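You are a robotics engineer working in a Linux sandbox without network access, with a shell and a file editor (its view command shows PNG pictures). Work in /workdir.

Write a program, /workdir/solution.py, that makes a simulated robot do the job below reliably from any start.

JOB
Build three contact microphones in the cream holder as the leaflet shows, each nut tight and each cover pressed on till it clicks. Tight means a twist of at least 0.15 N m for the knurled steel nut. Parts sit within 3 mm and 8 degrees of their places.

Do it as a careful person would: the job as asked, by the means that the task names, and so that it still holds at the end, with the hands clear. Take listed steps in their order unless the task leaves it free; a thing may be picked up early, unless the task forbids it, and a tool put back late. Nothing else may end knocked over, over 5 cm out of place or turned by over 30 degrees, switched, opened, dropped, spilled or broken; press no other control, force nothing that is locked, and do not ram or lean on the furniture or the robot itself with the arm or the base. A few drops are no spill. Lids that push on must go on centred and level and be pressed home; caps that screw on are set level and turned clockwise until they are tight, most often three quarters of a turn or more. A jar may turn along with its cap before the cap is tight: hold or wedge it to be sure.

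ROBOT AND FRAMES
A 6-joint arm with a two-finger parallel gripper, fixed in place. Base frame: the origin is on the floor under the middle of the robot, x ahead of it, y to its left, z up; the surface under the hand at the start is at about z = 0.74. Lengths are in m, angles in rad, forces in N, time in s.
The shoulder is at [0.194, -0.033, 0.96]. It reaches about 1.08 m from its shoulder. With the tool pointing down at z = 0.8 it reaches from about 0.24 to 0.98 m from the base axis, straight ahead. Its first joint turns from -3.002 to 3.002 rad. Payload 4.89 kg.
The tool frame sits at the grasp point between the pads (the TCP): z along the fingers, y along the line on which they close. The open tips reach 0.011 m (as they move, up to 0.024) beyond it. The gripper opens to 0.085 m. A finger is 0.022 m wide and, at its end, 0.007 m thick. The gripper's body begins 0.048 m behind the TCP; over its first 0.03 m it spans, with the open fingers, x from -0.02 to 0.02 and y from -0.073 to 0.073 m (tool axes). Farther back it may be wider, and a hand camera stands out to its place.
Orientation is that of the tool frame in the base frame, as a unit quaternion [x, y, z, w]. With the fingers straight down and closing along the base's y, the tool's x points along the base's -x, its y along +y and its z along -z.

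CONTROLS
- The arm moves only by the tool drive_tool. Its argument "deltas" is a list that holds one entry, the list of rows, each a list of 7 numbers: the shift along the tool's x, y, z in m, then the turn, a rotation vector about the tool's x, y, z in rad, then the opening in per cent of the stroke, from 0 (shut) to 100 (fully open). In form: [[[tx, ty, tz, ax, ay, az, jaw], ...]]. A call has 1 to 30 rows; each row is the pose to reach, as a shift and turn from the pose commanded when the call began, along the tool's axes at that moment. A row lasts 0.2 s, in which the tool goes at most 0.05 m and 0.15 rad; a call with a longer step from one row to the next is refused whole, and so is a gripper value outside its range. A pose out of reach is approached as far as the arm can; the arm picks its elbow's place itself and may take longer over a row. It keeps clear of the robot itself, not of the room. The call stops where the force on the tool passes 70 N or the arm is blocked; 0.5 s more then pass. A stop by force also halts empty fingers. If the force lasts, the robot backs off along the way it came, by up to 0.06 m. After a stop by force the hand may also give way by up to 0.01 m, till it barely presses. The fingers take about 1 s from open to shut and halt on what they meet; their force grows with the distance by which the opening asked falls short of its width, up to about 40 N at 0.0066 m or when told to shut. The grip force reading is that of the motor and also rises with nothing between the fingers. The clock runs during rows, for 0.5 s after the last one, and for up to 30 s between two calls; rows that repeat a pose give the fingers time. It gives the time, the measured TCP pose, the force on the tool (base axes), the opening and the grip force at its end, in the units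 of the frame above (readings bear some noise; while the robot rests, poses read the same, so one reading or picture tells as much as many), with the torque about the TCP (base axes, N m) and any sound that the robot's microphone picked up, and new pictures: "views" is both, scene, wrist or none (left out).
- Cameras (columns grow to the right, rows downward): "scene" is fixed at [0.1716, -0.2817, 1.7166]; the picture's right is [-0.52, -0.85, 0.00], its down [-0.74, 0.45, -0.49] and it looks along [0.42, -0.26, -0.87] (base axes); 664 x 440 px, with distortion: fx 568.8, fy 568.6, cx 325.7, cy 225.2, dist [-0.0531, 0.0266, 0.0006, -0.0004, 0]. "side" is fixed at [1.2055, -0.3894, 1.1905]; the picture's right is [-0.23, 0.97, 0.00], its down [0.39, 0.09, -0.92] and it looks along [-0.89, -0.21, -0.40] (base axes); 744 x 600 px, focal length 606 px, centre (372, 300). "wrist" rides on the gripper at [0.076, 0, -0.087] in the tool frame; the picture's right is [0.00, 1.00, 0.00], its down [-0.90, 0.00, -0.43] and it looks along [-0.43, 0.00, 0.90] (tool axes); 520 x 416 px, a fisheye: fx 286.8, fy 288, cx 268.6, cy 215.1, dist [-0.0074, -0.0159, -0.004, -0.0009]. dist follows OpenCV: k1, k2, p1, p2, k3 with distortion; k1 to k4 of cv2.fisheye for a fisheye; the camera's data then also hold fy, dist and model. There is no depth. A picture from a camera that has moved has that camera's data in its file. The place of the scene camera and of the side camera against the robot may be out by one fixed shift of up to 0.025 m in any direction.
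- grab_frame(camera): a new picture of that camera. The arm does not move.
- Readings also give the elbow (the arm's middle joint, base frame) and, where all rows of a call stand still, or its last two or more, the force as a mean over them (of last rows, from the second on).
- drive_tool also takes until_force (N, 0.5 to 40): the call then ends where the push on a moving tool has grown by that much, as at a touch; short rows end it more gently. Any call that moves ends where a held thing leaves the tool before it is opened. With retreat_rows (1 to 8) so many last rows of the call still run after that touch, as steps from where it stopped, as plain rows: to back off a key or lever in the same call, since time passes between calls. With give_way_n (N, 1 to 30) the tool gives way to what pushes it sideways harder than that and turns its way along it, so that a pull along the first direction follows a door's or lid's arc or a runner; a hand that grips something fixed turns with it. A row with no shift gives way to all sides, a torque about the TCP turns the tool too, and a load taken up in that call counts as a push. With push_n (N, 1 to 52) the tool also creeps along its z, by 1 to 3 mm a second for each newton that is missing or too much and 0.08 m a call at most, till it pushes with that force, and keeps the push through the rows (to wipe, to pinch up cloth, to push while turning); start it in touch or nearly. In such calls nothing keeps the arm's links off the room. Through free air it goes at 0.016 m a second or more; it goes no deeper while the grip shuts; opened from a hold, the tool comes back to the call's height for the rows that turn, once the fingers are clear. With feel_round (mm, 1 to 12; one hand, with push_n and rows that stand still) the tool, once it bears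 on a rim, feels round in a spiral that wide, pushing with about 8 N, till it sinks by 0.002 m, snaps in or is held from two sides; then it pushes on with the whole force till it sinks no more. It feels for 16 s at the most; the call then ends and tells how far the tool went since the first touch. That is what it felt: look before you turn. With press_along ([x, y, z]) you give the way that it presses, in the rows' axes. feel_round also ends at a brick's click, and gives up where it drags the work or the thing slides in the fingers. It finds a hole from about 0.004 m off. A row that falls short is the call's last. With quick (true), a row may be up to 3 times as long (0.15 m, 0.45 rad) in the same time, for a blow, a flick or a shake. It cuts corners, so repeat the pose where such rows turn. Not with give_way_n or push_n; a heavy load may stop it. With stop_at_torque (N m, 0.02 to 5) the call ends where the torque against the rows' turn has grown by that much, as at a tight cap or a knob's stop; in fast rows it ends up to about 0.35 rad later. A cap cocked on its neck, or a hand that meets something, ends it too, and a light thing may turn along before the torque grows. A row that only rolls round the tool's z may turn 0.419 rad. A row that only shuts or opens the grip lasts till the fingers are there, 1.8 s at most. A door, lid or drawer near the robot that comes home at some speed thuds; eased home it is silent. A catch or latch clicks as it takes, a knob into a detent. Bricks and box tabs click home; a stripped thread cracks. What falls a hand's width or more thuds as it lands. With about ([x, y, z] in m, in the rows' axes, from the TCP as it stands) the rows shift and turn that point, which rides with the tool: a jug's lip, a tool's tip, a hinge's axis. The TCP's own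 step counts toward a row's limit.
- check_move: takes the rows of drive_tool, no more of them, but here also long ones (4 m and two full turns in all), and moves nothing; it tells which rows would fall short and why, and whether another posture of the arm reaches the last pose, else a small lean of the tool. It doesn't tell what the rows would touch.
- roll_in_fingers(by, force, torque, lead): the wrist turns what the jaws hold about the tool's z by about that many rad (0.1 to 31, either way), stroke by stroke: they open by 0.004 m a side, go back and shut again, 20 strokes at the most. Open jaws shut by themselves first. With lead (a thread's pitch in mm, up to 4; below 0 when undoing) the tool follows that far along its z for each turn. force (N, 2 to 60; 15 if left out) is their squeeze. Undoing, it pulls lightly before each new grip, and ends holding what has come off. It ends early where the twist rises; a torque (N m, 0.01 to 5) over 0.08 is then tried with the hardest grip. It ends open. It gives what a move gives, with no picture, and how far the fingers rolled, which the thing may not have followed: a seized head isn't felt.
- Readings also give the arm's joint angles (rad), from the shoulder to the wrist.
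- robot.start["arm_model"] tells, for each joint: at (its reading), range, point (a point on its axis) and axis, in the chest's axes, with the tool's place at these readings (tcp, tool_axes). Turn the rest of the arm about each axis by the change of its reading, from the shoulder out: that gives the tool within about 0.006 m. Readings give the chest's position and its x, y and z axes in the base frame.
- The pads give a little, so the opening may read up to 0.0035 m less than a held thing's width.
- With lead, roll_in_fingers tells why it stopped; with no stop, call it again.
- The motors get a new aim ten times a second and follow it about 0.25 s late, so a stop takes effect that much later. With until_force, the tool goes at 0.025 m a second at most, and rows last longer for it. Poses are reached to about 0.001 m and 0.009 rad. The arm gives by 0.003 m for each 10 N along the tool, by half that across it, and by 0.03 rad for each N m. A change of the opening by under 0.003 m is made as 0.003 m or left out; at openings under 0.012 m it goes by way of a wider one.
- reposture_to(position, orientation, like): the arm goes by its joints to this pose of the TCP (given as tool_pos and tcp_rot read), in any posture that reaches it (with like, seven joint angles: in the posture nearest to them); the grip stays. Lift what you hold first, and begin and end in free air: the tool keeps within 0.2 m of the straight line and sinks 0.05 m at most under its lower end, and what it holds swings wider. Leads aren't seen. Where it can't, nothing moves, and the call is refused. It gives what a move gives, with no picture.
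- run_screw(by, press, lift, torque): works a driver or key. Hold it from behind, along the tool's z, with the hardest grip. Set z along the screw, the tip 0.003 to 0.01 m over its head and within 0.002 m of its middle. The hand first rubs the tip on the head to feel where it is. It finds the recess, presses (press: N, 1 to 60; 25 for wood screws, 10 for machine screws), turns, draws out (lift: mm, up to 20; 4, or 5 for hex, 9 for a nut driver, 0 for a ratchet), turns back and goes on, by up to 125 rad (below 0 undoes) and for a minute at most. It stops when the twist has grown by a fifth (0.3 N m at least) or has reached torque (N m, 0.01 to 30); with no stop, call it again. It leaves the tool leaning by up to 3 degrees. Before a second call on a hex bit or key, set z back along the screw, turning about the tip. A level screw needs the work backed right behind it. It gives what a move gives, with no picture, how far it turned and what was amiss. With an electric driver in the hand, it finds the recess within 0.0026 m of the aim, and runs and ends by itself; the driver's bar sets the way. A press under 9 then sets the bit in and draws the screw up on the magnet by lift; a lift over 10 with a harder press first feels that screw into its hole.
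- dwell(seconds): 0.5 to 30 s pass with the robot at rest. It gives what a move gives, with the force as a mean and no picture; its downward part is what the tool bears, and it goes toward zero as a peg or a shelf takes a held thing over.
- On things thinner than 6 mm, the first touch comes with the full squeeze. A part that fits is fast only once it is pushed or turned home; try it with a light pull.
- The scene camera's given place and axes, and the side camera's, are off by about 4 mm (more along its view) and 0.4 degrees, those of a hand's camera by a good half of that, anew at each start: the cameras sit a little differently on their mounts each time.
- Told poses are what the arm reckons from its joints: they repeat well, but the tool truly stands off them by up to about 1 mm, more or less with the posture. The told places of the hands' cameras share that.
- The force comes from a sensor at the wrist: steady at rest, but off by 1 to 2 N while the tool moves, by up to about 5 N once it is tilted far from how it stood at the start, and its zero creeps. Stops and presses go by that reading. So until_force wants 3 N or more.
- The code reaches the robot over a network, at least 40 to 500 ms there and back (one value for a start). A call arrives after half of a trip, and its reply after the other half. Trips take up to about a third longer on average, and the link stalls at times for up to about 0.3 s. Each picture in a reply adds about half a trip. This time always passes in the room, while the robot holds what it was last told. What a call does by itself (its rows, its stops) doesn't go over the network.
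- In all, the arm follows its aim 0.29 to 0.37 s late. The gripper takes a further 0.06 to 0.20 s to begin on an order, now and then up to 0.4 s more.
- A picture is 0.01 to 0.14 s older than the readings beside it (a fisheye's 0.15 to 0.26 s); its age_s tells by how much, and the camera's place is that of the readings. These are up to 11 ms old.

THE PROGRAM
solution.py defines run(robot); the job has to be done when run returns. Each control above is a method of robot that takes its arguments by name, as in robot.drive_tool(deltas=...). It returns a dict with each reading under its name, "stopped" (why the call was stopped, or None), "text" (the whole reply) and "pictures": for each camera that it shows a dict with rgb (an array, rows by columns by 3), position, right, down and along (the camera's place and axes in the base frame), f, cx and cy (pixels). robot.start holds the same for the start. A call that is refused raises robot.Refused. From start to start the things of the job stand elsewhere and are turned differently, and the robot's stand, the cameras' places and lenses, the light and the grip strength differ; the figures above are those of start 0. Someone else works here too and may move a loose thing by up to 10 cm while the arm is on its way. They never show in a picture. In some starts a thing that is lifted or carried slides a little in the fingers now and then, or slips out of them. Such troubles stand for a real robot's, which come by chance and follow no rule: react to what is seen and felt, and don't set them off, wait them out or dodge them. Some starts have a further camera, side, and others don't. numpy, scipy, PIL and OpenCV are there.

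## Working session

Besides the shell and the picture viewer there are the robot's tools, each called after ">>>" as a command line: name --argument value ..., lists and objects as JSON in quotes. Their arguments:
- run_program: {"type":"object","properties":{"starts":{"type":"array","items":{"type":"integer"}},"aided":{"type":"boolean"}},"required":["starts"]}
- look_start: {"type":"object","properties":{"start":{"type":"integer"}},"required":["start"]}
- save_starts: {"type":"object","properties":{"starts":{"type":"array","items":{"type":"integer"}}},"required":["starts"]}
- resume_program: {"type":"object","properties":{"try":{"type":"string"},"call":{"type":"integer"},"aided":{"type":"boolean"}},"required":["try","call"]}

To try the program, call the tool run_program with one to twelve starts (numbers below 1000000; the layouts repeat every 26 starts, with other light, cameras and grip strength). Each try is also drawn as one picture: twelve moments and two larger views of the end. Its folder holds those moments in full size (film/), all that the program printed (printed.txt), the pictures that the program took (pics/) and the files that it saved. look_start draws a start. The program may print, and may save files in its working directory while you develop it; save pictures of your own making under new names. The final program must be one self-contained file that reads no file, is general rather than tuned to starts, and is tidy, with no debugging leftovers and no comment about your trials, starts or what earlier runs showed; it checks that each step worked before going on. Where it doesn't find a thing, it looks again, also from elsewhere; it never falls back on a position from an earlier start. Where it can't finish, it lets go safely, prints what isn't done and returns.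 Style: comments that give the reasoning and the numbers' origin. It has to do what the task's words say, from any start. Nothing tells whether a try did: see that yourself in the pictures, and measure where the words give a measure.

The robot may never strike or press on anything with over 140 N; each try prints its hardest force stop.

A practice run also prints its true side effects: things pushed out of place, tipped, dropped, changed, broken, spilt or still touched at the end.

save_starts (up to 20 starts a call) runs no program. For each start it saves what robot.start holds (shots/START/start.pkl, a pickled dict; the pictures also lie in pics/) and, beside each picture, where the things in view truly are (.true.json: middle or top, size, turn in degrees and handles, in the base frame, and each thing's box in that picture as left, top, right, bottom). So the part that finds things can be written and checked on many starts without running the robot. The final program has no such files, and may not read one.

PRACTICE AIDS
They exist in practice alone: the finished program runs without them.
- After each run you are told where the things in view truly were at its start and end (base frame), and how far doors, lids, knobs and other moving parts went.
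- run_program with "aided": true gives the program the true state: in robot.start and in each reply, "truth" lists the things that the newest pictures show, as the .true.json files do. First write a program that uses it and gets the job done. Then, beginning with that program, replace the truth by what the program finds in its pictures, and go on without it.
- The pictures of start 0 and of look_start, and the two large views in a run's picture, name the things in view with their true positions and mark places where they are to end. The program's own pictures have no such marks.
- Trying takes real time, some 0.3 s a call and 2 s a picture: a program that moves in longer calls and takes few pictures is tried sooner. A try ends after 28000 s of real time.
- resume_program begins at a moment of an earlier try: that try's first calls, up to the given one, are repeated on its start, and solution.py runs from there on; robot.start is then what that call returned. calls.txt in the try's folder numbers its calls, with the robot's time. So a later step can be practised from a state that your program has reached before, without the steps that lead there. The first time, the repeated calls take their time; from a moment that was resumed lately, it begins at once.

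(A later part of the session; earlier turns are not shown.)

View /workdir/tmp/a.png

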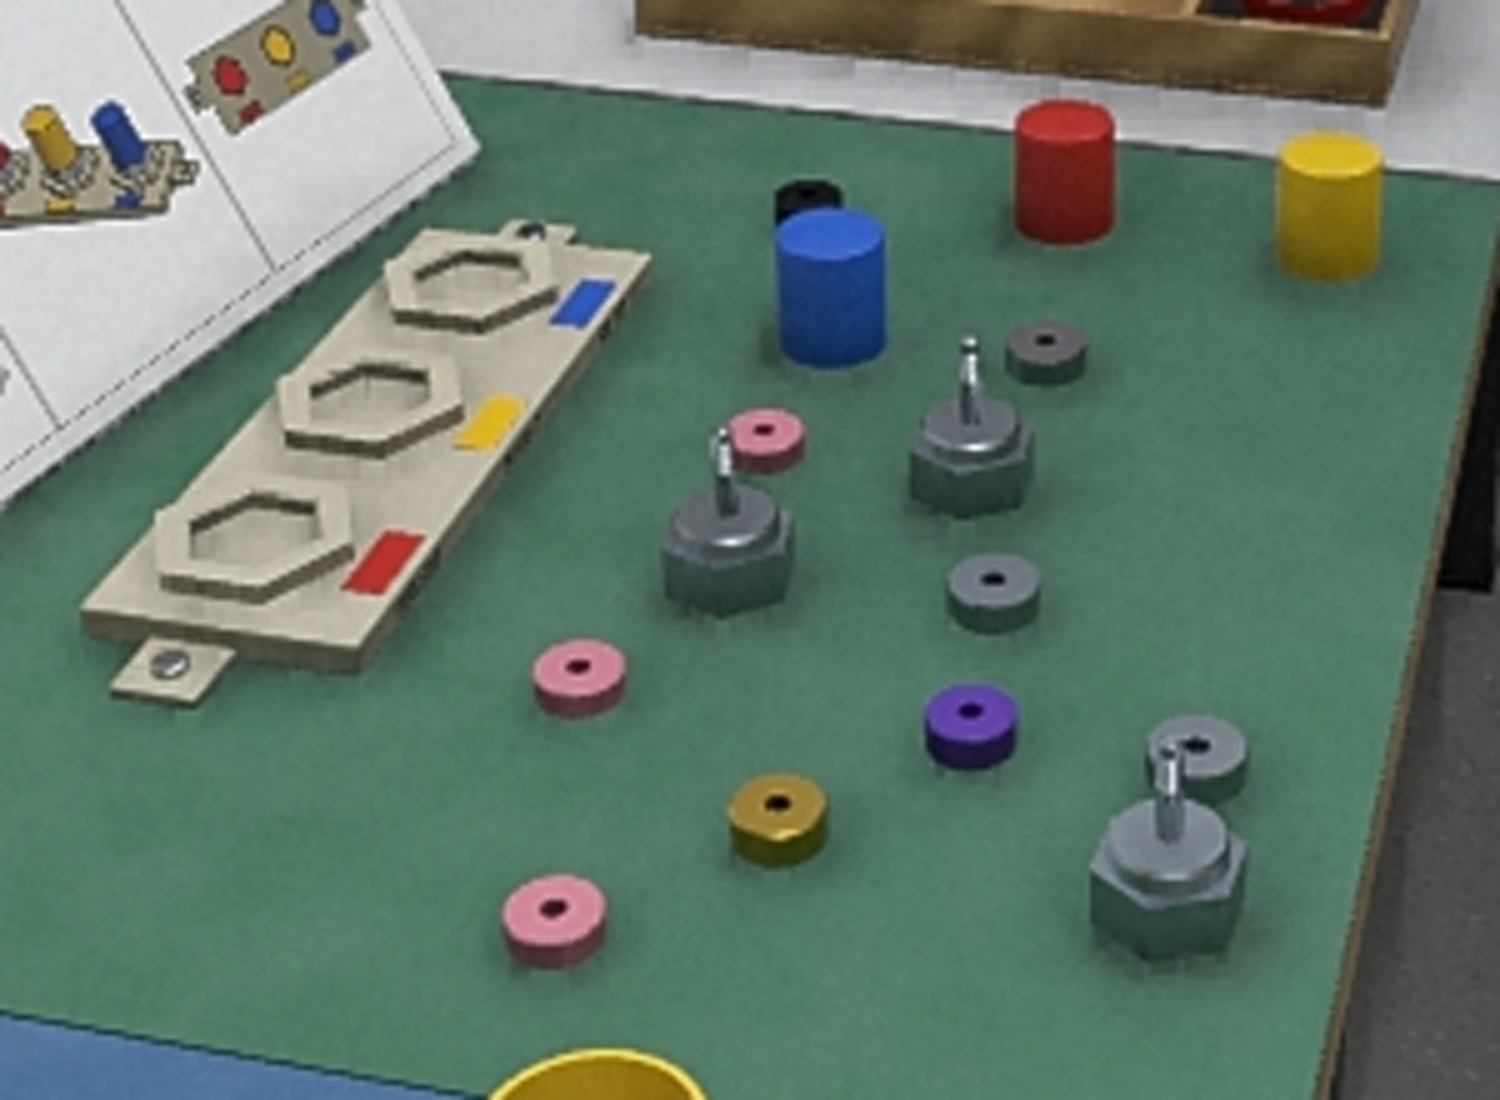

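```bash
cd /workdir; cat > solution.py <<'E'
import numpy as np, pickle
from scipy.spatial.transform import Rotation as Rot
np.set_printoptions(precision=4,suppress=True,linewidth=200)
DOWN=np.diag([-1.,1.,-1.])
def Rz(a): return Rot.from_rotvec([0,0,a]).as_matrix()
LOG=[]
class A:
    def __init__(s,robot):
        s.r=robot; s.last=robot.start; s.jaw=100
    @property
    def p(s): return np.array(s.last['tool_pos'])
    @property
    def R(s): return Rot.from_quat(s.last['tcp_rot']).as_matrix()
    def move(s,p,R,jaw=None,views='none',step=0.045,hold=1,**kw):
        if jaw is not None: s.jaw=jaw
        d=s.R.T@(np.array(p)-s.p); w=Rot.from_matrix(s.R.T@R).as_rotvec()
        n=int(max(1,np.ceil(np.linalg.norm(d)/step),np.ceil(np.linalg.norm(w)/0.14)))
        rows=[[*(d*k/n),*(w*k/n),s.jaw] for k in range(1,n+1)]
        rows+= [rows[-1]]*hold
        s.last=s.r.drive_tool(deltas=[[list(map(float,r)) for r in rows]],views=views,**kw)
        print('move',np.array(p),'err mm',(s.p-p)*1e3,'rot',Rot.from_matrix(s.R@R.T).as_rotvec(),s.last['clock'],s.last['stopped'],s.last['force'],s.last['grip_width'],s.last['joint angles'])
        LOG.append(dict(s.last))
        return s.last
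def run(robot):
    a=A(robot)
    print(robot.start.keys())
    hx,hy=0.53,-0.72
    Y=-np.pi/2
    a.move([hx,hy+0.15,1.0],Rz(Y)@DOWN,views='both')
    print(a.last['text'])
    a.move([hx,hy+0.08,0.92],Rz(Y)@DOWN,views='wrist')
    for yaw in (Y,Y+0.8,Y+1.57,Y,Y-0.8,Y-1.57,Y):
        a.move([hx,hy,0.85],Rz(yaw)@DOWN,views='wrist')
    for dx in (-0.07,0,0.07):
        a.move([hx+dx,hy,0.80],Rz(Y)@DOWN,views='wrist',jaw=50)
    a.move([hx,hy,0.86],Rz(Y)@DOWN)
    for x,y in ((0.493,-0.576),(0.606,-0.546),(0.423,-0.638),(0.424,-0.571)):
        for z in (0.86,0.82):
            a.move([x,y,z],Rz(Y)@DOWN,views='wrist')
    a.move([x,y,0.9],Rz(Y)@DOWN,jaw=26,views='wrist',hold=5)
    a.move([x,y,0.9],Rz(Y)@DOWN,jaw=0,views='wrist',hold=5)
    a.move([hx,hy,0.95],Rz(Y)@DOWN,jaw=100)
    a.move([hx,hy-0.06,0.95],Rot.from_rotvec([-0.3,0,0]).as_matrix()@Rz(Y)@DOWN,views='wrist')
    pickle.dump(LOG,open('log.pkl','wb'))
E
```

```text
(no output)
```

>>> run_program --starts '[0]' --aided true

```text
start 0: the program ran to its end; ended at 45 s after 25 calls; force stops 0; side effects: none; picture: runs/004_start0/film.png
truly, at the start (base frame, m): microphone foot middle [0.493, -0.576, 0.764], turned 93.0 degrees; pink piezo washer middle [0.49, -0.638, 0.744], turned -24.0 degrees; brass weight middle [0.651, -0.581, 0.745], turned -177.0 degrees; microphone foot middle [0.553, -0.627, 0.764], turned 100.0 degrees; pink piezo washer middle [0.695, -0.62, 0.744], turned 63.0 degrees; purple weight middle [0.606, -0.546, 0.745], turned -93.0 degrees; microphone foot middle [0.656, -0.487, 0.764], turned 86.0 degrees; pink piezo washer middle [0.608, -0.648, 0.744], turned 113.0 degrees; black weight middle [0.349, -0.669, 0.745], turned 116.0 degrees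; knurled steel nut middle [0.549, -0.555, 0.744], turned 160.0 degrees; red microphone cover middle [0.331, -0.587, 0.759], turned -56.0 degrees; knurled steel nut middle [0.606, -0.49, 0.744], turned -171.0 degrees; yellow microphone cover middle [0.336, -0.498, 0.759], turned -34.0 degrees; knurled steel nut middle [0.424, -0.571, 0.744], turned -146.0 degrees; blue microphone cover middle [0.423, -0.638, 0.759], turned -60.0 degrees; wooden tray middle [0.115, -0.636, 0.754], turned 180.0 degrees
truly, at the end (base frame, m): microphone foot middle [0.493, -0.576, 0.764], turned 93.0 degrees; pink piezo washer middle [0.49, -0.638, 0.744], turned -24.0 degrees; brass weight middle [0.651, -0.581, 0.745], turned -177.0 degrees; microphone foot middle [0.553, -0.627, 0.764], turned 100.0 degrees; pink piezo washer middle [0.695, -0.62, 0.744], turned 63.0 degrees; purple weight middle [0.606, -0.546, 0.745], turned -93.0 degrees; microphone foot middle [0.656, -0.487, 0.764], turned 86.0 degrees; pink piezo washer middle [0.608, -0.648, 0.744], turned 113.0 degrees; black weight middle [0.349, -0.669, 0.745], turned 116.0 degrees; knurled steel nut middle [0.549, -0.555, 0.744], turned 160.0 degrees; red microphone cover middle [0.331, -0.587, 0.759], turned -56.0 degrees; knurled steel nut middle [0.606, -0.49, 0.744], turned -171.0 degrees; yellow microphone cover middle [0.336, -0.498, 0.759], turned -34.0 degrees; knurled steel nut middle [0.424, -0.571, 0.744], turned -146.0 degrees; blue microphone cover middle [0.423, -0.638, 0.759], turned -60.0 degrees; microphone leaflet middle [0.524, -0.923, 0.873], turned 170.0 degrees
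1] 0.0428 [-1.229, 0.976, 0.0, 1.005, 1.99, 1.569, 0.344]
move [ 0.53 -0.72  0.8 ] err mm [ 0.7  1.2 -0.6] rot [-0.0014  0.0042 -0.0028] 24.0 None [0.3, 0.0, 0.4] 0.0428 [-1.147, 1.082, 0.0, 0.794, 1.876, 1.574, 0.426]
move [ 0.6  -0.72  0.8 ] err mm [-0.3  0.2  0.4] rot [ 0.0057 -0.0028  0.0071] 25.4 None [-0.3, 0.5, -0.4] 0.0428 [-1.079, 1.243, 0.0, 0.468, 1.705, 1.566, 0.485]
move [ 0.53 -0.72  0.86] err mm [ 0.5 -0.2  0.4] rot [-0.0014  0.0014 -0.0028] 27.0 None [0.1, 1.3, -0.8] 0.0428 [-1.148, 1.033, 0.0, 0.731, 1.765, 1.574, 0.426]
move [ 0.493 -0.576  0.86 ] err mm [-0.6  0.4 -0.4] rot [-0.0028  0.0028 -0.0028] 28.7 None [0.5, -0.4, -0.4] 0.0428 [-1.114, 0.672, 0.0, 1.407, 2.08, 1.574, 0.459]
move [ 0.493 -0.576  0.82 ] err mm [ 0.  -0.1 -0.3] rot [ 0.0057 -0.0028  0.0071] 29.8 None [-0.4, 1.1, 0.4] 0.0428 [-1.115, 0.726, 0.0, 1.429, 2.15, 1.567, 0.45]
move [ 0.606 -0.546  0.86 ] err mm [0.2 0.2 0.5] rot [-0.0014  0.0042 -0.0014] 31.2 None [-0.1, 0.3, -0.3] 0.0428 [-0.958, 0.789, 0.0, 1.194, 1.983, 1.574, 0.614]
move [ 0.606 -0.546  0.82 ] err mm [ 0.6 -0.2  0. ] rot [-0.0014 -0.0042 -0.0028] 32.3 None [-0.2, 0.5, 0.0] 0.0428 [-0.96, 0.833, 0.0, 1.229, 2.065, 1.569, 0.613]
move [ 0.423 -0.638  0.86 ] err mm [-0.1 -0.9 -0.2] rot [-0.0014 -0.0042 -0.0028] 34.2 None [0.3, 0.3, -0.6] 0.0428 [-1.239, 0.702, 0.0, 1.354, 2.059, 1.567, 0.335]
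move [ 0.423 -0.638  0.82 ] err mm [-0.7  0.6  0.1] rot [0.0028 0.0028 0.0071] 35.3 None [-0.9, 0.5, 0.5] 0.0428 [-1.237, 0.75, 0.0, 1.379, 2.126, 1.574, 0.328]
move [ 0.424 -0.571  0.86 ] err mm [ 0.8  0.  -0.1] rot [-0.0014  0.0014 -0.    ] 36.5 None [0.2, -0.2, -0.4] 0.0428 [-1.201, 0.585, 0.0, 1.559, 2.145, 1.573, 0.37]
move [ 0.424 -0.571  0.82 ] err mm [-0.4  0.2 -0.7] rot [-0.      0.0028 -0.    ] 37.6 None [-0.2, 0.0, 0.1] 0.0428 [-1.203, 0.639, 0.0, 1.59, 2.229, 1.573, 0.37]
move [ 0.424 -0.571  0.9  ] err mm [0.1 0.  0.6] rot [ 0.0028 -0.0057 -0.    ] 39.7 None [0.1, 0.3, -0.2] 0.022 [-1.204, 0.534, 0.0, 1.522, 2.058, 1.566, 0.367]
move [ 0.424 -0.571  0.9  ] err mm [-0.1  0.1 -0.6] rot [-0.0057 -0.     -0.    ] 41.6 None [0.2, 0.6, -0.3] 0.0 [-1.203, 0.534, 0.0, 1.527, 2.068, 1.573, 0.37]
move [ 0.53 -0.72  0.95] err mm [ 0.1 -0.6 -0.6] rot [-0.      0.0028 -0.0028] 43.5 None [-0.1, 0.8, -1.0] 0.0852 [-1.148, 1.002, 0.0, 0.562, 1.564, 1.574, 0.424]
move [ 0.53 -0.78  0.95] err mm [-0.4 -0.1  0.4] rot [ 0.0048  0.0026 -0.0018] 44.9 None [1.0, 1.1, -0.6] 0.0852 [-1.143, 0.986, 0.0, 0.682, 1.937, 1.695, 0.412]
```

```bash
cd /workdir; ls -R runs/004_start0 | head -80; cat runs/004_start0/printed.txt | head -50; cat runs/004_start0/calls.txt | head -5; python3 - <<'E'
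import pickle
L=pickle.load(open('/workdir/runs/004_start0/log.pkl','rb'))
print(L[-1]['truth'])
E
```

```text
runs/004_start0:
calls.txt
film
film.png
log.pkl
pics
printed.txt
solution.py

runs/004_start0/film:
00_0s.png
01_3s.png
02_9s.png
03_9s.png
04_14s.png
05_21s.png
06_27s.png
07_32s.png
08_38s.png
09_38s.png
10_43s.png
11_45s.png

runs/004_start0/pics:
000_scene.json
000_scene.png
000_side.json
000_side.png
000_wrist.json
000_wrist.png
001_scene.json
001_scene.png
001_wrist.json
001_wrist.png
002_wrist.json
002_wrist.png
003_wrist.json
003_wrist.png
004_wrist.json
004_wrist.png
006_wrist.json
006_wrist.png
007_wrist.json
007_wrist.png
009_wrist.json
009_wrist.png
010_wrist.json
010_wrist.png
011_wrist.json
011_wrist.png
013_wrist.json
013_wrist.png
014_wrist.json
014_wrist.png
015_wrist.json
015_wrist.png
018_wrist.json
018_wrist.png
019_wrist.json
019_wrist.png
020_wrist.json
020_wrist.png
021_wrist.json
021_wrist.png
023_wrist.json
023_wrist.png
024_wrist.json
024_wrist.png
025_wrist.json
025_wrist.png
026_wrist.json
026_wrist.png
028_wrist.json
028_wrist.png
029_wrist.json
029_wrist.png
032_wrist.json
032_wrist.png
dict_keys(['stopped', 'text', 'clock', 'tool_pos', 'tcp_rot', 'force', 'wrist_torque', 'grip_width', 'grasp_force', 'joint angles', 'elbow', 'chest position', 'chest axes', 'truth', 'pictures', 'arm_model'])
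move [ 0.53 -0.57  1.  ] err mm [ 0.5  0.2 -0.4] rot [-0.0028 -0.     -0.0028] 3.3 None [-0.1, 0.4, -0.3] 0.0852 [-1.063, 0.6, 0.0, 1.147, 1.751, 1.571, 0.511]
clock: 3.3
tool_pos: [0.5305, -0.5698, 0.9996]
tcp_rot: [0.708, 0.706, -0.001, 0.001]
force: [-0.1, 0.4, -0.3]
wrist_torque: [-0.07, -0.04, 0.0]
grip_width: 0.0852
grasp_force: 0.1
joint angles: [-1.063, 0.6, 0.0, 1.147, 1.751, 1.571, 0.511]
elbow: [0.1829, -0.207, 1.3109]
joints allow a turn about the tool's z of: [2.443, -3.491]
chest position: [0.0, 0.0, 0.9599]
chest axes: [[1.0, 0.0001, 0.0], [-0.0001, 1.0, 0.0], [0.0, 0.0, 1.0]]
move [ 0.53 -0.64  0.92] err mm [-0.4 -0.4  0.2] rot [ 0.0028  0.     -0.0028] 4.8 None [0.0, 0.4, 0.5] 0.0852 [-1.108, 0.794, 0.0, 1.023, 1.815, 1.571, 0.464]
move [ 0.53 -0.72  0.85] err mm [0.2 0.1 0.1] rot [0.0028 0.     0.0028] 6.5 None [0.6, 1.0, 0.0] 0.0852 [-1.148, 1.04, 0.0, 0.744, 1.782, 1.571, 0.419]
move [ 0.53 -0.72  0.85] err mm [ 0.2  0.1 -0.1] rot [ 0.0008  0.0019 -0.0025] 8.5 None [-0.3, -0.2, 0.2] 0.0852 [-1.148, 1.04, 0.0, 0.742, 1.78, 1.571, -0.377]
move [ 0.53 -0.72  0.85] err mm [0.2 0.1 0.5] rot [-0.004  -0.004   0.0028] 10.6 None [0.4, 0.4, 0.3] 0.0852 [-1.148, 1.035, 0.0, 0.754, 1.794, 1.569, -1.15]
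move [ 0.53 -0.72  0.85] err mm [-0.1 -0.2 -0.3] rot [-0.0014  0.0014  0.0028] 13.9 None [-0.3, 0.0, -0.2] 0.0852 [-1.148, 1.04, 0.0, 0.745, 1.785, 1.573, 0.419]
move [ 0.53 -0.72  0.85] err mm [-0.2 -0.2 -0.3] rot [ 0.0019  0.0008 -0.0001] 16.0 None [-0.2, 0.7, -0.6] 0.0852 [-1.148, 1.04, 0.0, 0.744, 1.782, 1.573, 1.222]
move [ 0.53 -0.72  0.85] err mm [-0.1 -0.2 -0.2] rot [ 0.002   0.     -0.0028] 18.0 None [0.0, 0.6, -0.1] 0.0852 [-1.15, 1.042, 0.0, 0.742, 1.78, 1.571, 1.993]
move [ 0.53 -0.72  0.85] err mm [0.1 0.5 0.2] rot [-0.      0.0028 -0.    ] 21.3 None [0.3, -0.2, 0.1] 0.0852 [-1.148, 1.038, 0.0, 0.747, 1.785, 1.573, 0.422]
move [ 0.46 -0.72  0.8 ] err mm [-0.4 -1.1  0.2] rot [-0.0057 -0.0057 -0.0014] 22.8 None [0.4, 0.4, 0.1] 0.0428 [-1.229, 0.976, 0.0, 1.005, 1.99, 1.569, 0.344]
move [ 0.53 -0.72  0.8 ] err mm [ 0.7  1.2 -0.6] rot [-0.0014  0.0042 -0.0028] 24.0 None [0.3, 0.0, 0.4] 0.0428 [-1.147, 1.082, 0.0, 0.794, 1.876, 1.574, 0.426]
move [ 0.6  -0.72  0.8 ] err mm [-0.3  0.2  0.4] rot [ 0.0057 -0.0028  0.0071] 25.4 None [-0.3, 0.5, -0.4] 0.0428 [-1.079, 1.243, 0.0, 0.468, 1.705, 1.566, 0.485]
move [ 0.53 -0.72  0.86] err mm [ 0.5 -0.2  0.4] rot [-0.0014  0.0014 -0.0028] 27.0 None [0.1, 1.3, -0.8] 0.0428 [-1.148, 1.033, 0.0, 0.731, 1.765, 1.574, 0.426]
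move [ 0.493 -0.576  0.86 ] err mm [-0.6  0.4 -0.4] rot [-0.0028  0.0028 -0.0028] 28.7 None [0.5, -0.4, -0.4] 0.0428 [-1.114, 0.672, 0.0, 1.407, 2.08, 1.574, 0.459]
move [ 0.493 -0.576  0.82 ] err mm [ 0.  -0.1 -0.3] rot [ 0.0057 -0.0028  0.0071] 29.8 None [-0.4, 1.1, 0.4] 0.0428 [-1.115, 0.726, 0.0, 1.429, 2.15, 1.567, 0.45]
move [ 0.606 -0.546  0.86 ] err mm [0.2 0.2 0.5] rot [-0.0014  0.0042 -0.0014] 31.2 None [-0.1, 0.3, -0.3] 0.0428 [-0.958, 0.789, 0.0, 1.194, 1.983, 1.574, 0.614]
move [ 0.606 -0.546  0.82 ] err mm [ 0.6 -0.2  0. ] rot [-0.0014 -0.0042 -0.0028] 32.3 None [-0.2, 0.5, 0.0] 0.0428 [-0.96, 0.833, 0.0, 1.229, 2.065, 1.569, 0.613]
move [ 0.423 -0.638  0.86 ] err mm [-0.1 -0.9 -0.2] rot [-0.0014 -0.0042 -0.0028] 34.2 None [0.3, 0.3, -0.6] 0.0428 [-1.239, 0.702, 0.0, 1.354, 2.059, 1.567, 0.335]
move [ 0.423 -0.638  0.82 ] err mm [-0.7  0.6  0.1] rot [0.0028 0.0028 0.0071] 35.3 None [-0.9, 0.5, 0.5] 0.0428 [-1.237, 0.75, 0.0, 1.379, 2.126, 1.574, 0.328]
move [ 0.424 -0.571  0.86 ] err mm [ 0.8  0.  -0.1] rot [-0.0014  0.0014 -0.    ] 36.5 None [0.2, -0.2, -0.4] 0.0428 [-1.201, 0.585, 0.0, 1.559, 2.145, 1.573, 0.37]
move [ 0.424 -0.571  0.82 ] err mm [-0.4  0.2 -0.7] rot [-0.      0.0028 -0.    ] 37.6 None [-0.2, 0.0, 0.1] 0.0428 [-1.203, 0.639, 0.0, 1.59, 2.229, 1.573, 0.37]
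move [ 0.424 -0.571  0.9  ] err mm [0.1 0.  0.6] rot [ 0.0028 -0.0057 -0.    ] 39.7 None [0.1, 0.3, -0.2] 0.022 [-1.204, 0.534, 0.0, 1.522, 2.058, 1.566, 0.367]
move [ 0.424 -0.571  0.9  ] err mm [-0.1  0.1 -0.6] rot [-0.0057 -0.     -0.    ] 41.6 None [0.2, 0.6, -0.3] 0.0 [-1.203, 0.534, 0.0, 1.527, 2.068, 1.573, 0.37]
move [ 0.53 -0.72  0.95] err mm [ 0.1 -0.6 -0.6] rot [-0.      0.0028 -0.0028] 43.5 None [-0.1, 0.8, -1.0] 0.0852 [-1.148, 1.002, 0.0, 0.562, 1.564, 1.574, 0.424]
move [ 0.53 -0.78  0.95] err mm [-0.4 -0.1  0.4] rot [ 0.0048  0.0026 -0.0018] 44.9 None [1.0, 1.1, -0.6] 0.0852 [-1.143, 0.986, 0.0, 0.682, 1.937, 1.695, 0.412]
1 3.3 s drive_tool
2 4.8 s drive_tool
3 6.5 s drive_tool
4 8.5 s drive_tool
5 10.6 s drive_tool
[{'name': 'microphone foot', 'centre': [0.493, -0.576, 0.764], 'size': [0.032, 0.037, 0.048], 'yaw': 93.0, 'tilt': 0, 'foot_top_z': [0.74, 0.788]}, {'name': 'pink piezo washer', 'centre': [0.49, -0.638, 0.744], 'size': [0.023, 0.022, 0.008], 'yaw': -24.0, 'tilt': 0, 'foot_top_z': [0.74, 0.748]}, {'name': 'brass weight', 'centre': [0.651, -0.581, 0.745], 'size': [0.023, 0.022, 0.01], 'yaw': -177.0, 'tilt': 0, 'foot_top_z': [0.74, 0.75]}, {'name': 'microphone foot', 'centre': [0.553, -0.627, 0.764], 'size': [0.032, 0.037, 0.048], 'yaw': 100.0, 'tilt': 0, 'foot_top_z': [0.74, 0.788]}, {'name': 'pink piezo washer', 'centre': [0.695, -0.62, 0.744], 'size': [0.023, 0.022, 0.008], 'yaw': 63.0, 'tilt': 0, 'foot_top_z': [0.74, 0.748]}, {'name': 'purple weight', 'centre': [0.606, -0.546, 0.745], 'size': [0.023, 0.022, 0.01], 'yaw': -93.0, 'tilt': 0, 'foot_top_z': [0.74, 0.75]}, {'name': 'microphone foot', 'centre': [0.656, -0.487, 0.764], 'size': [0.032, 0.037, 0.048], 'yaw': 86.0, 'tilt': 0, 'foot_top_z': [0.74, 0.788]}, {'name': 'pink piezo washer',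 'centre': [0.608, -0.648, 0.744], 'size': [0.023, 0.022, 0.008], 'yaw': 113.0, 'tilt': 0, 'foot_top_z': [0.74, 0.748]}, {'name': 'black weight', 'centre': [0.349, -0.669, 0.745], 'size': [0.023, 0.022, 0.01], 'yaw': 116.0, 'tilt': 0, 'foot_top_z': [0.74, 0.75]}, {'name': 'knurled steel nut', 'centre': [0.549, -0.555, 0.744], 'size': [0.025, 0.024, 0.009], 'yaw': 160.0, 'tilt': 0, 'foot_top_z': [0.74, 0.749]}, {'name': 'red microphone cover', 'centre': [0.331, -0.587, 0.759], 'size': [0.033, 0.033, 0.038], 'yaw': -56.0, 'tilt': 0, 'foot_top_z': [0.74, 0.778]}, {'name': 'knurled steel nut', 'centre': [0.606, -0.49, 0.744], 'size': [0.025, 0.024, 0.009], 'yaw': -171.0, 'tilt': 0, 'foot_top_z': [0.74, 0.749]}, {'name': 'yellow microphone cover', 'centre': [0.336, -0.498, 0.759], 'size': [0.033, 0.033, 0.038], 'yaw': -34.0, 'tilt': 0, 'foot_top_z': [0.74, 0.778]}, {'name': 'knurled steel nut', 'centre': [0.424, -0.571, 0.744], 'size': [0.025, 0.024, 0.009], 'yaw': -146.0, 'tilt': 0, 'foot_top_z': [0.74, 0.749]}, {'name': 'blue microphone cover', 'centre': [0.423, -0.638, 0.759], 'size': [0.033, 0.033, 0.038], 'yaw': -60.0, 'tilt': 0, 'foot_top_z': [0.74, 0.778]}, {'name': 'microphone leaflet', 'centre': [0.524, -0.923, 0.873], 'size': [0.42, 0.193, 0.265], 'yaw': 170.0, 'tilt': 0, 'foot_top_z': [0.74, 1.005]}]
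```

View /workdir/runs/004_start0/film.png

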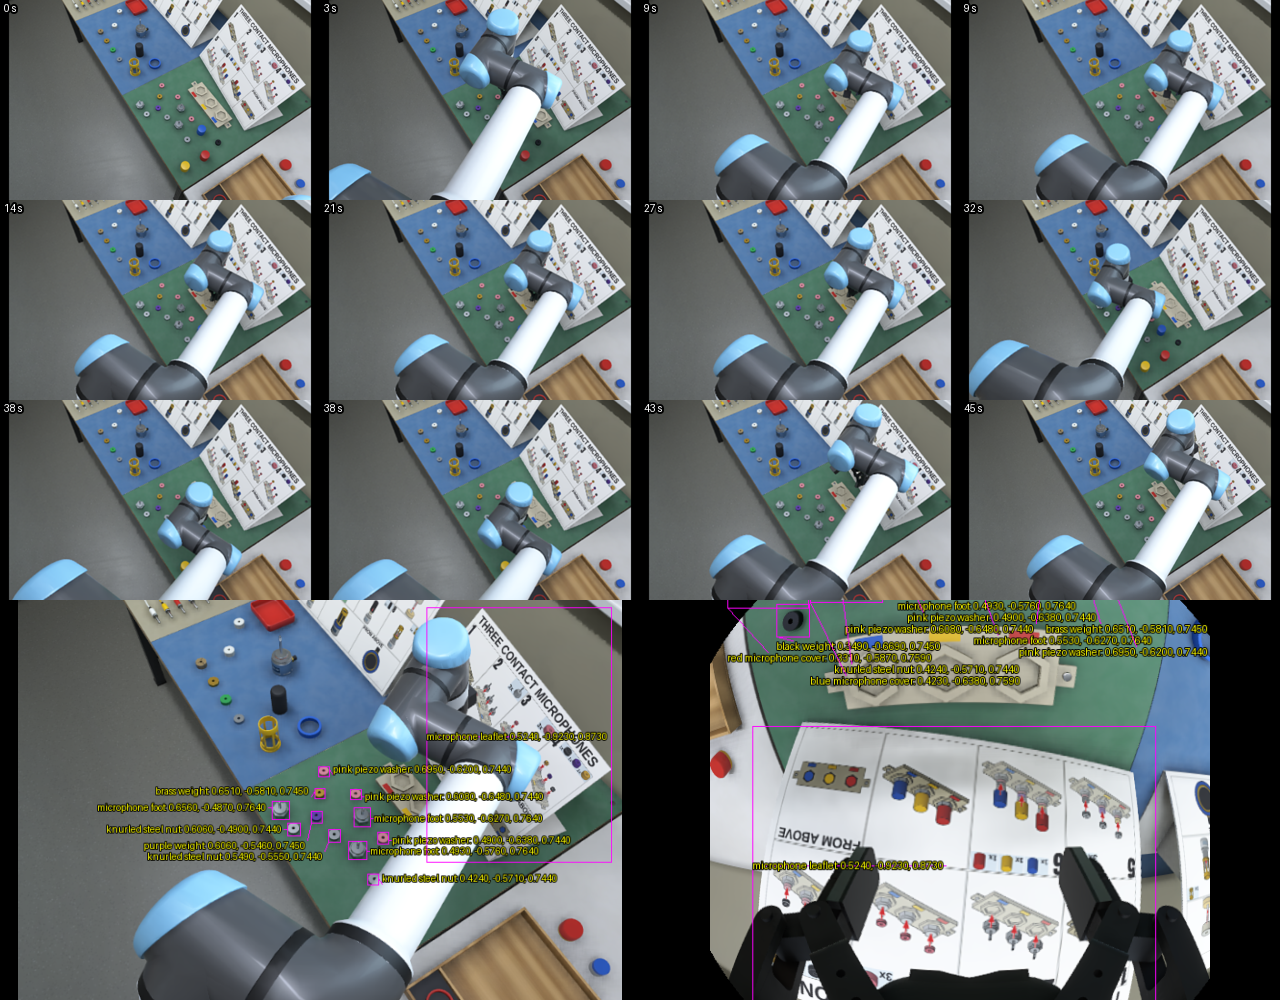

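```bash
cd /workdir; python3 - <<'E'
import json,pickle,numpy as np
np.set_printoptions(precision=3,suppress=True,linewidth=200)
for i in range(28):
    d=pickle.load(open(f'/workdir/shots/{i}/start.pkl','rb'))
    T={}
    for c in ('scene','wrist','side'):
        for t in json.load(open(f'/workdir/shots/{i}/pics/000_{c}.true.json'))['things']:
            if any(k in t['name'] for k in ('microphone ','piezo','weight','steel nut')): T[(t['name'],tuple(t['centre']))]=t
    o=np.array(d['arm_model']['point'][0][:2])
    L=sorted([(round(float(np.linalg.norm(np.array(t['centre'][:2])-o)),3),t['name']) for t in T.values()],reverse=True)
    P=np.array([t['centre'][:2] for t in T.values()]);D=np.linalg.norm(P[:,None]-P[None],axis=2)+np.eye(len(P))
    print(i,o,L[:4],round(D.min(),3))
E
cd runs/004_start0/pics; python3 -c "
import cv2,numpy as np,glob
f=sorted(glob.glob('*wrist.png'))[1:]
ims=[cv2.imread(x) for x in f]
print(len(ims))
cv2.imwrite('/workdir/tmp/m0.png',np.vstack([np.hstack(ims[r*4:r*4+4]) for r in range(3)]))
ims=ims[11:]
cv2.imwrite('/workdir/tmp/m1.png',np.vstack([np.hstack(ims[r*4:r*4+4]) for r in range(3)]))
"
```

```text
0 [0.06 0.  ] [(0.887, 'pink piezo washer'), (0.849, 'pink piezo washer'), (0.829, 'brass weight'), (0.798, 'microphone foot')] 0.05
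1 [0.06 0.  ] [(0.955, 'microphone foot'), (0.878, 'knurled steel nut'), (0.84, 'pink piezo washer'), (0.794, 'pink piezo washer')] 0.053
2 [0.06 0.  ] [(0.881, 'purple weight'), (0.834, 'red microphone cover'), (0.821, 'microphone foot'), (0.765, 'microphone foot')] 0.05
3 [0.06 0.  ] [(1.026, 'black weight'), (0.924, 'brass weight'), (0.9, 'pink piezo washer'), (0.843, 'microphone foot')] 0.05
4 [0.06 0.  ] [(0.843, 'microphone foot'), (0.828, 'brass weight'), (0.765, 'microphone foot'), (0.757, 'pink piezo washer')] 0.055
5 [0.06 0.  ] [(0.876, 'black weight'), (0.864, 'pink piezo washer'), (0.784, 'microphone foot'), (0.766, 'microphone foot')] 0.049
6 [0.06 0.  ] [(0.899, 'knurled steel nut'), (0.871, 'pink piezo washer'), (0.803, 'microphone foot'), (0.754, 'microphone foot')] 0.047
7 [0.06 0.  ] [(0.976, 'microphone foot'), (0.886, 'microphone foot'), (0.866, 'microphone foot'), (0.842, 'purple weight')] 0.058
8 [0.06 0.  ] [(0.898, 'pink piezo washer'), (0.855, 'microphone foot'), (0.788, 'knurled steel nut'), (0.763, 'knurled steel nut')] 0.052
9 [0.06 0.  ] [(0.877, 'microphone foot'), (0.845, 'microphone foot'), (0.837, 'knurled steel nut'), (0.811, 'pink piezo washer')] 0.061
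10 [0.06 0.  ] [(1.053, 'microphone foot'), (0.913, 'microphone foot'), (0.907, 'purple weight'), (0.9, 'knurled steel nut')] 0.056
11 [0.06 0.  ] [(0.926, 'pink piezo washer'), (0.871, 'microphone foot'), (0.835, 'microphone foot'), (0.795, 'microphone foot')] 0.057
12 [0.06 0.  ] [(0.827, 'microphone foot'), (0.742, 'knurled steel nut'), (0.685, 'purple weight'), (0.684, 'pink piezo washer')] 0.052
13 [0.06 0.  ] [(0.961, 'microphone foot'), (0.89, 'pink piezo washer'), (0.826, 'pink piezo washer'), (0.807, 'microphone foot')] 0.05
14 [0.06 0.  ] [(0.885, 'microphone foot'), (0.759, 'knurled steel nut'), (0.75, 'pink piezo washer'), (0.73, 'red microphone cover')] 0.044
15 [0.06 0.  ] [(0.772, 'pink piezo washer'), (0.75, 'pink piezo washer'), (0.747, 'red microphone cover'), (0.739, 'purple weight')] 0.047
16 [0.06 0.  ] [(0.872, 'microphone foot'), (0.854, 'microphone foot'), (0.833, 'black weight'), (0.826, 'brass weight')] 0.048
17 [0.06 0.  ] [(1.009, 'microphone foot'), (0.948, 'pink piezo washer'), (0.904, 'purple weight'), (0.884, 'microphone foot')] 0.047
18 [0.06 0.  ] [(0.918, 'microphone foot'), (0.824, 'knurled steel nut'), (0.803, 'purple weight'), (0.754, 'microphone foot')] 0.052
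19 [0.06 0.  ] [(0.879, 'microphone foot'), (0.857, 'knurled steel nut'), (0.778, 'microphone foot'), (0.766, 'black weight')] 0.055
20 [0.06 0.  ] [(0.849, 'microphone foot'), (0.791, 'microphone foot'), (0.776, 'purple weight'), (0.771, 'brass weight')] 0.048
21 [0.06 0.  ] [(0.931, 'microphone foot'), (0.899, 'black weight'), (0.874, 'pink piezo washer'), (0.817, 'microphone foot')] 0.055
22 [0.06 0.  ] [(0.985, 'purple weight'), (0.943, 'microphone foot'), (0.896, 'black weight'), (0.841, 'microphone foot')] 0.053
23 [0.06 0.  ] [(0.768, 'microphone foot'), (0.746, 'pink piezo washer'), (0.725, 'pink piezo washer'), (0.725, 'knurled steel nut')] 0.055
24 [0.06 0.  ] [(0.94, 'pink piezo washer'), (0.896, 'pink piezo washer'), (0.839, 'microphone foot'), (0.823, 'knurled steel nut')] 0.053
25 [0.06 0.  ] [(0.939, 'microphone foot'), (0.881, 'knurled steel nut'), (0.814, 'microphone foot'), (0.794, 'purple weight')] 0.058
26 [0.06 0.  ] [(0.887, 'pink piezo washer'), (0.849, 'pink piezo washer'), (0.829, 'brass weight'), (0.798, 'microphone foot')] 0.05
27 [0.06 0.  ] [(0.955, 'microphone foot'), (0.878, 'knurled steel nut'), (0.84, 'pink piezo washer'), (0.794, 'pink piezo washer')] 0.053
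23
```

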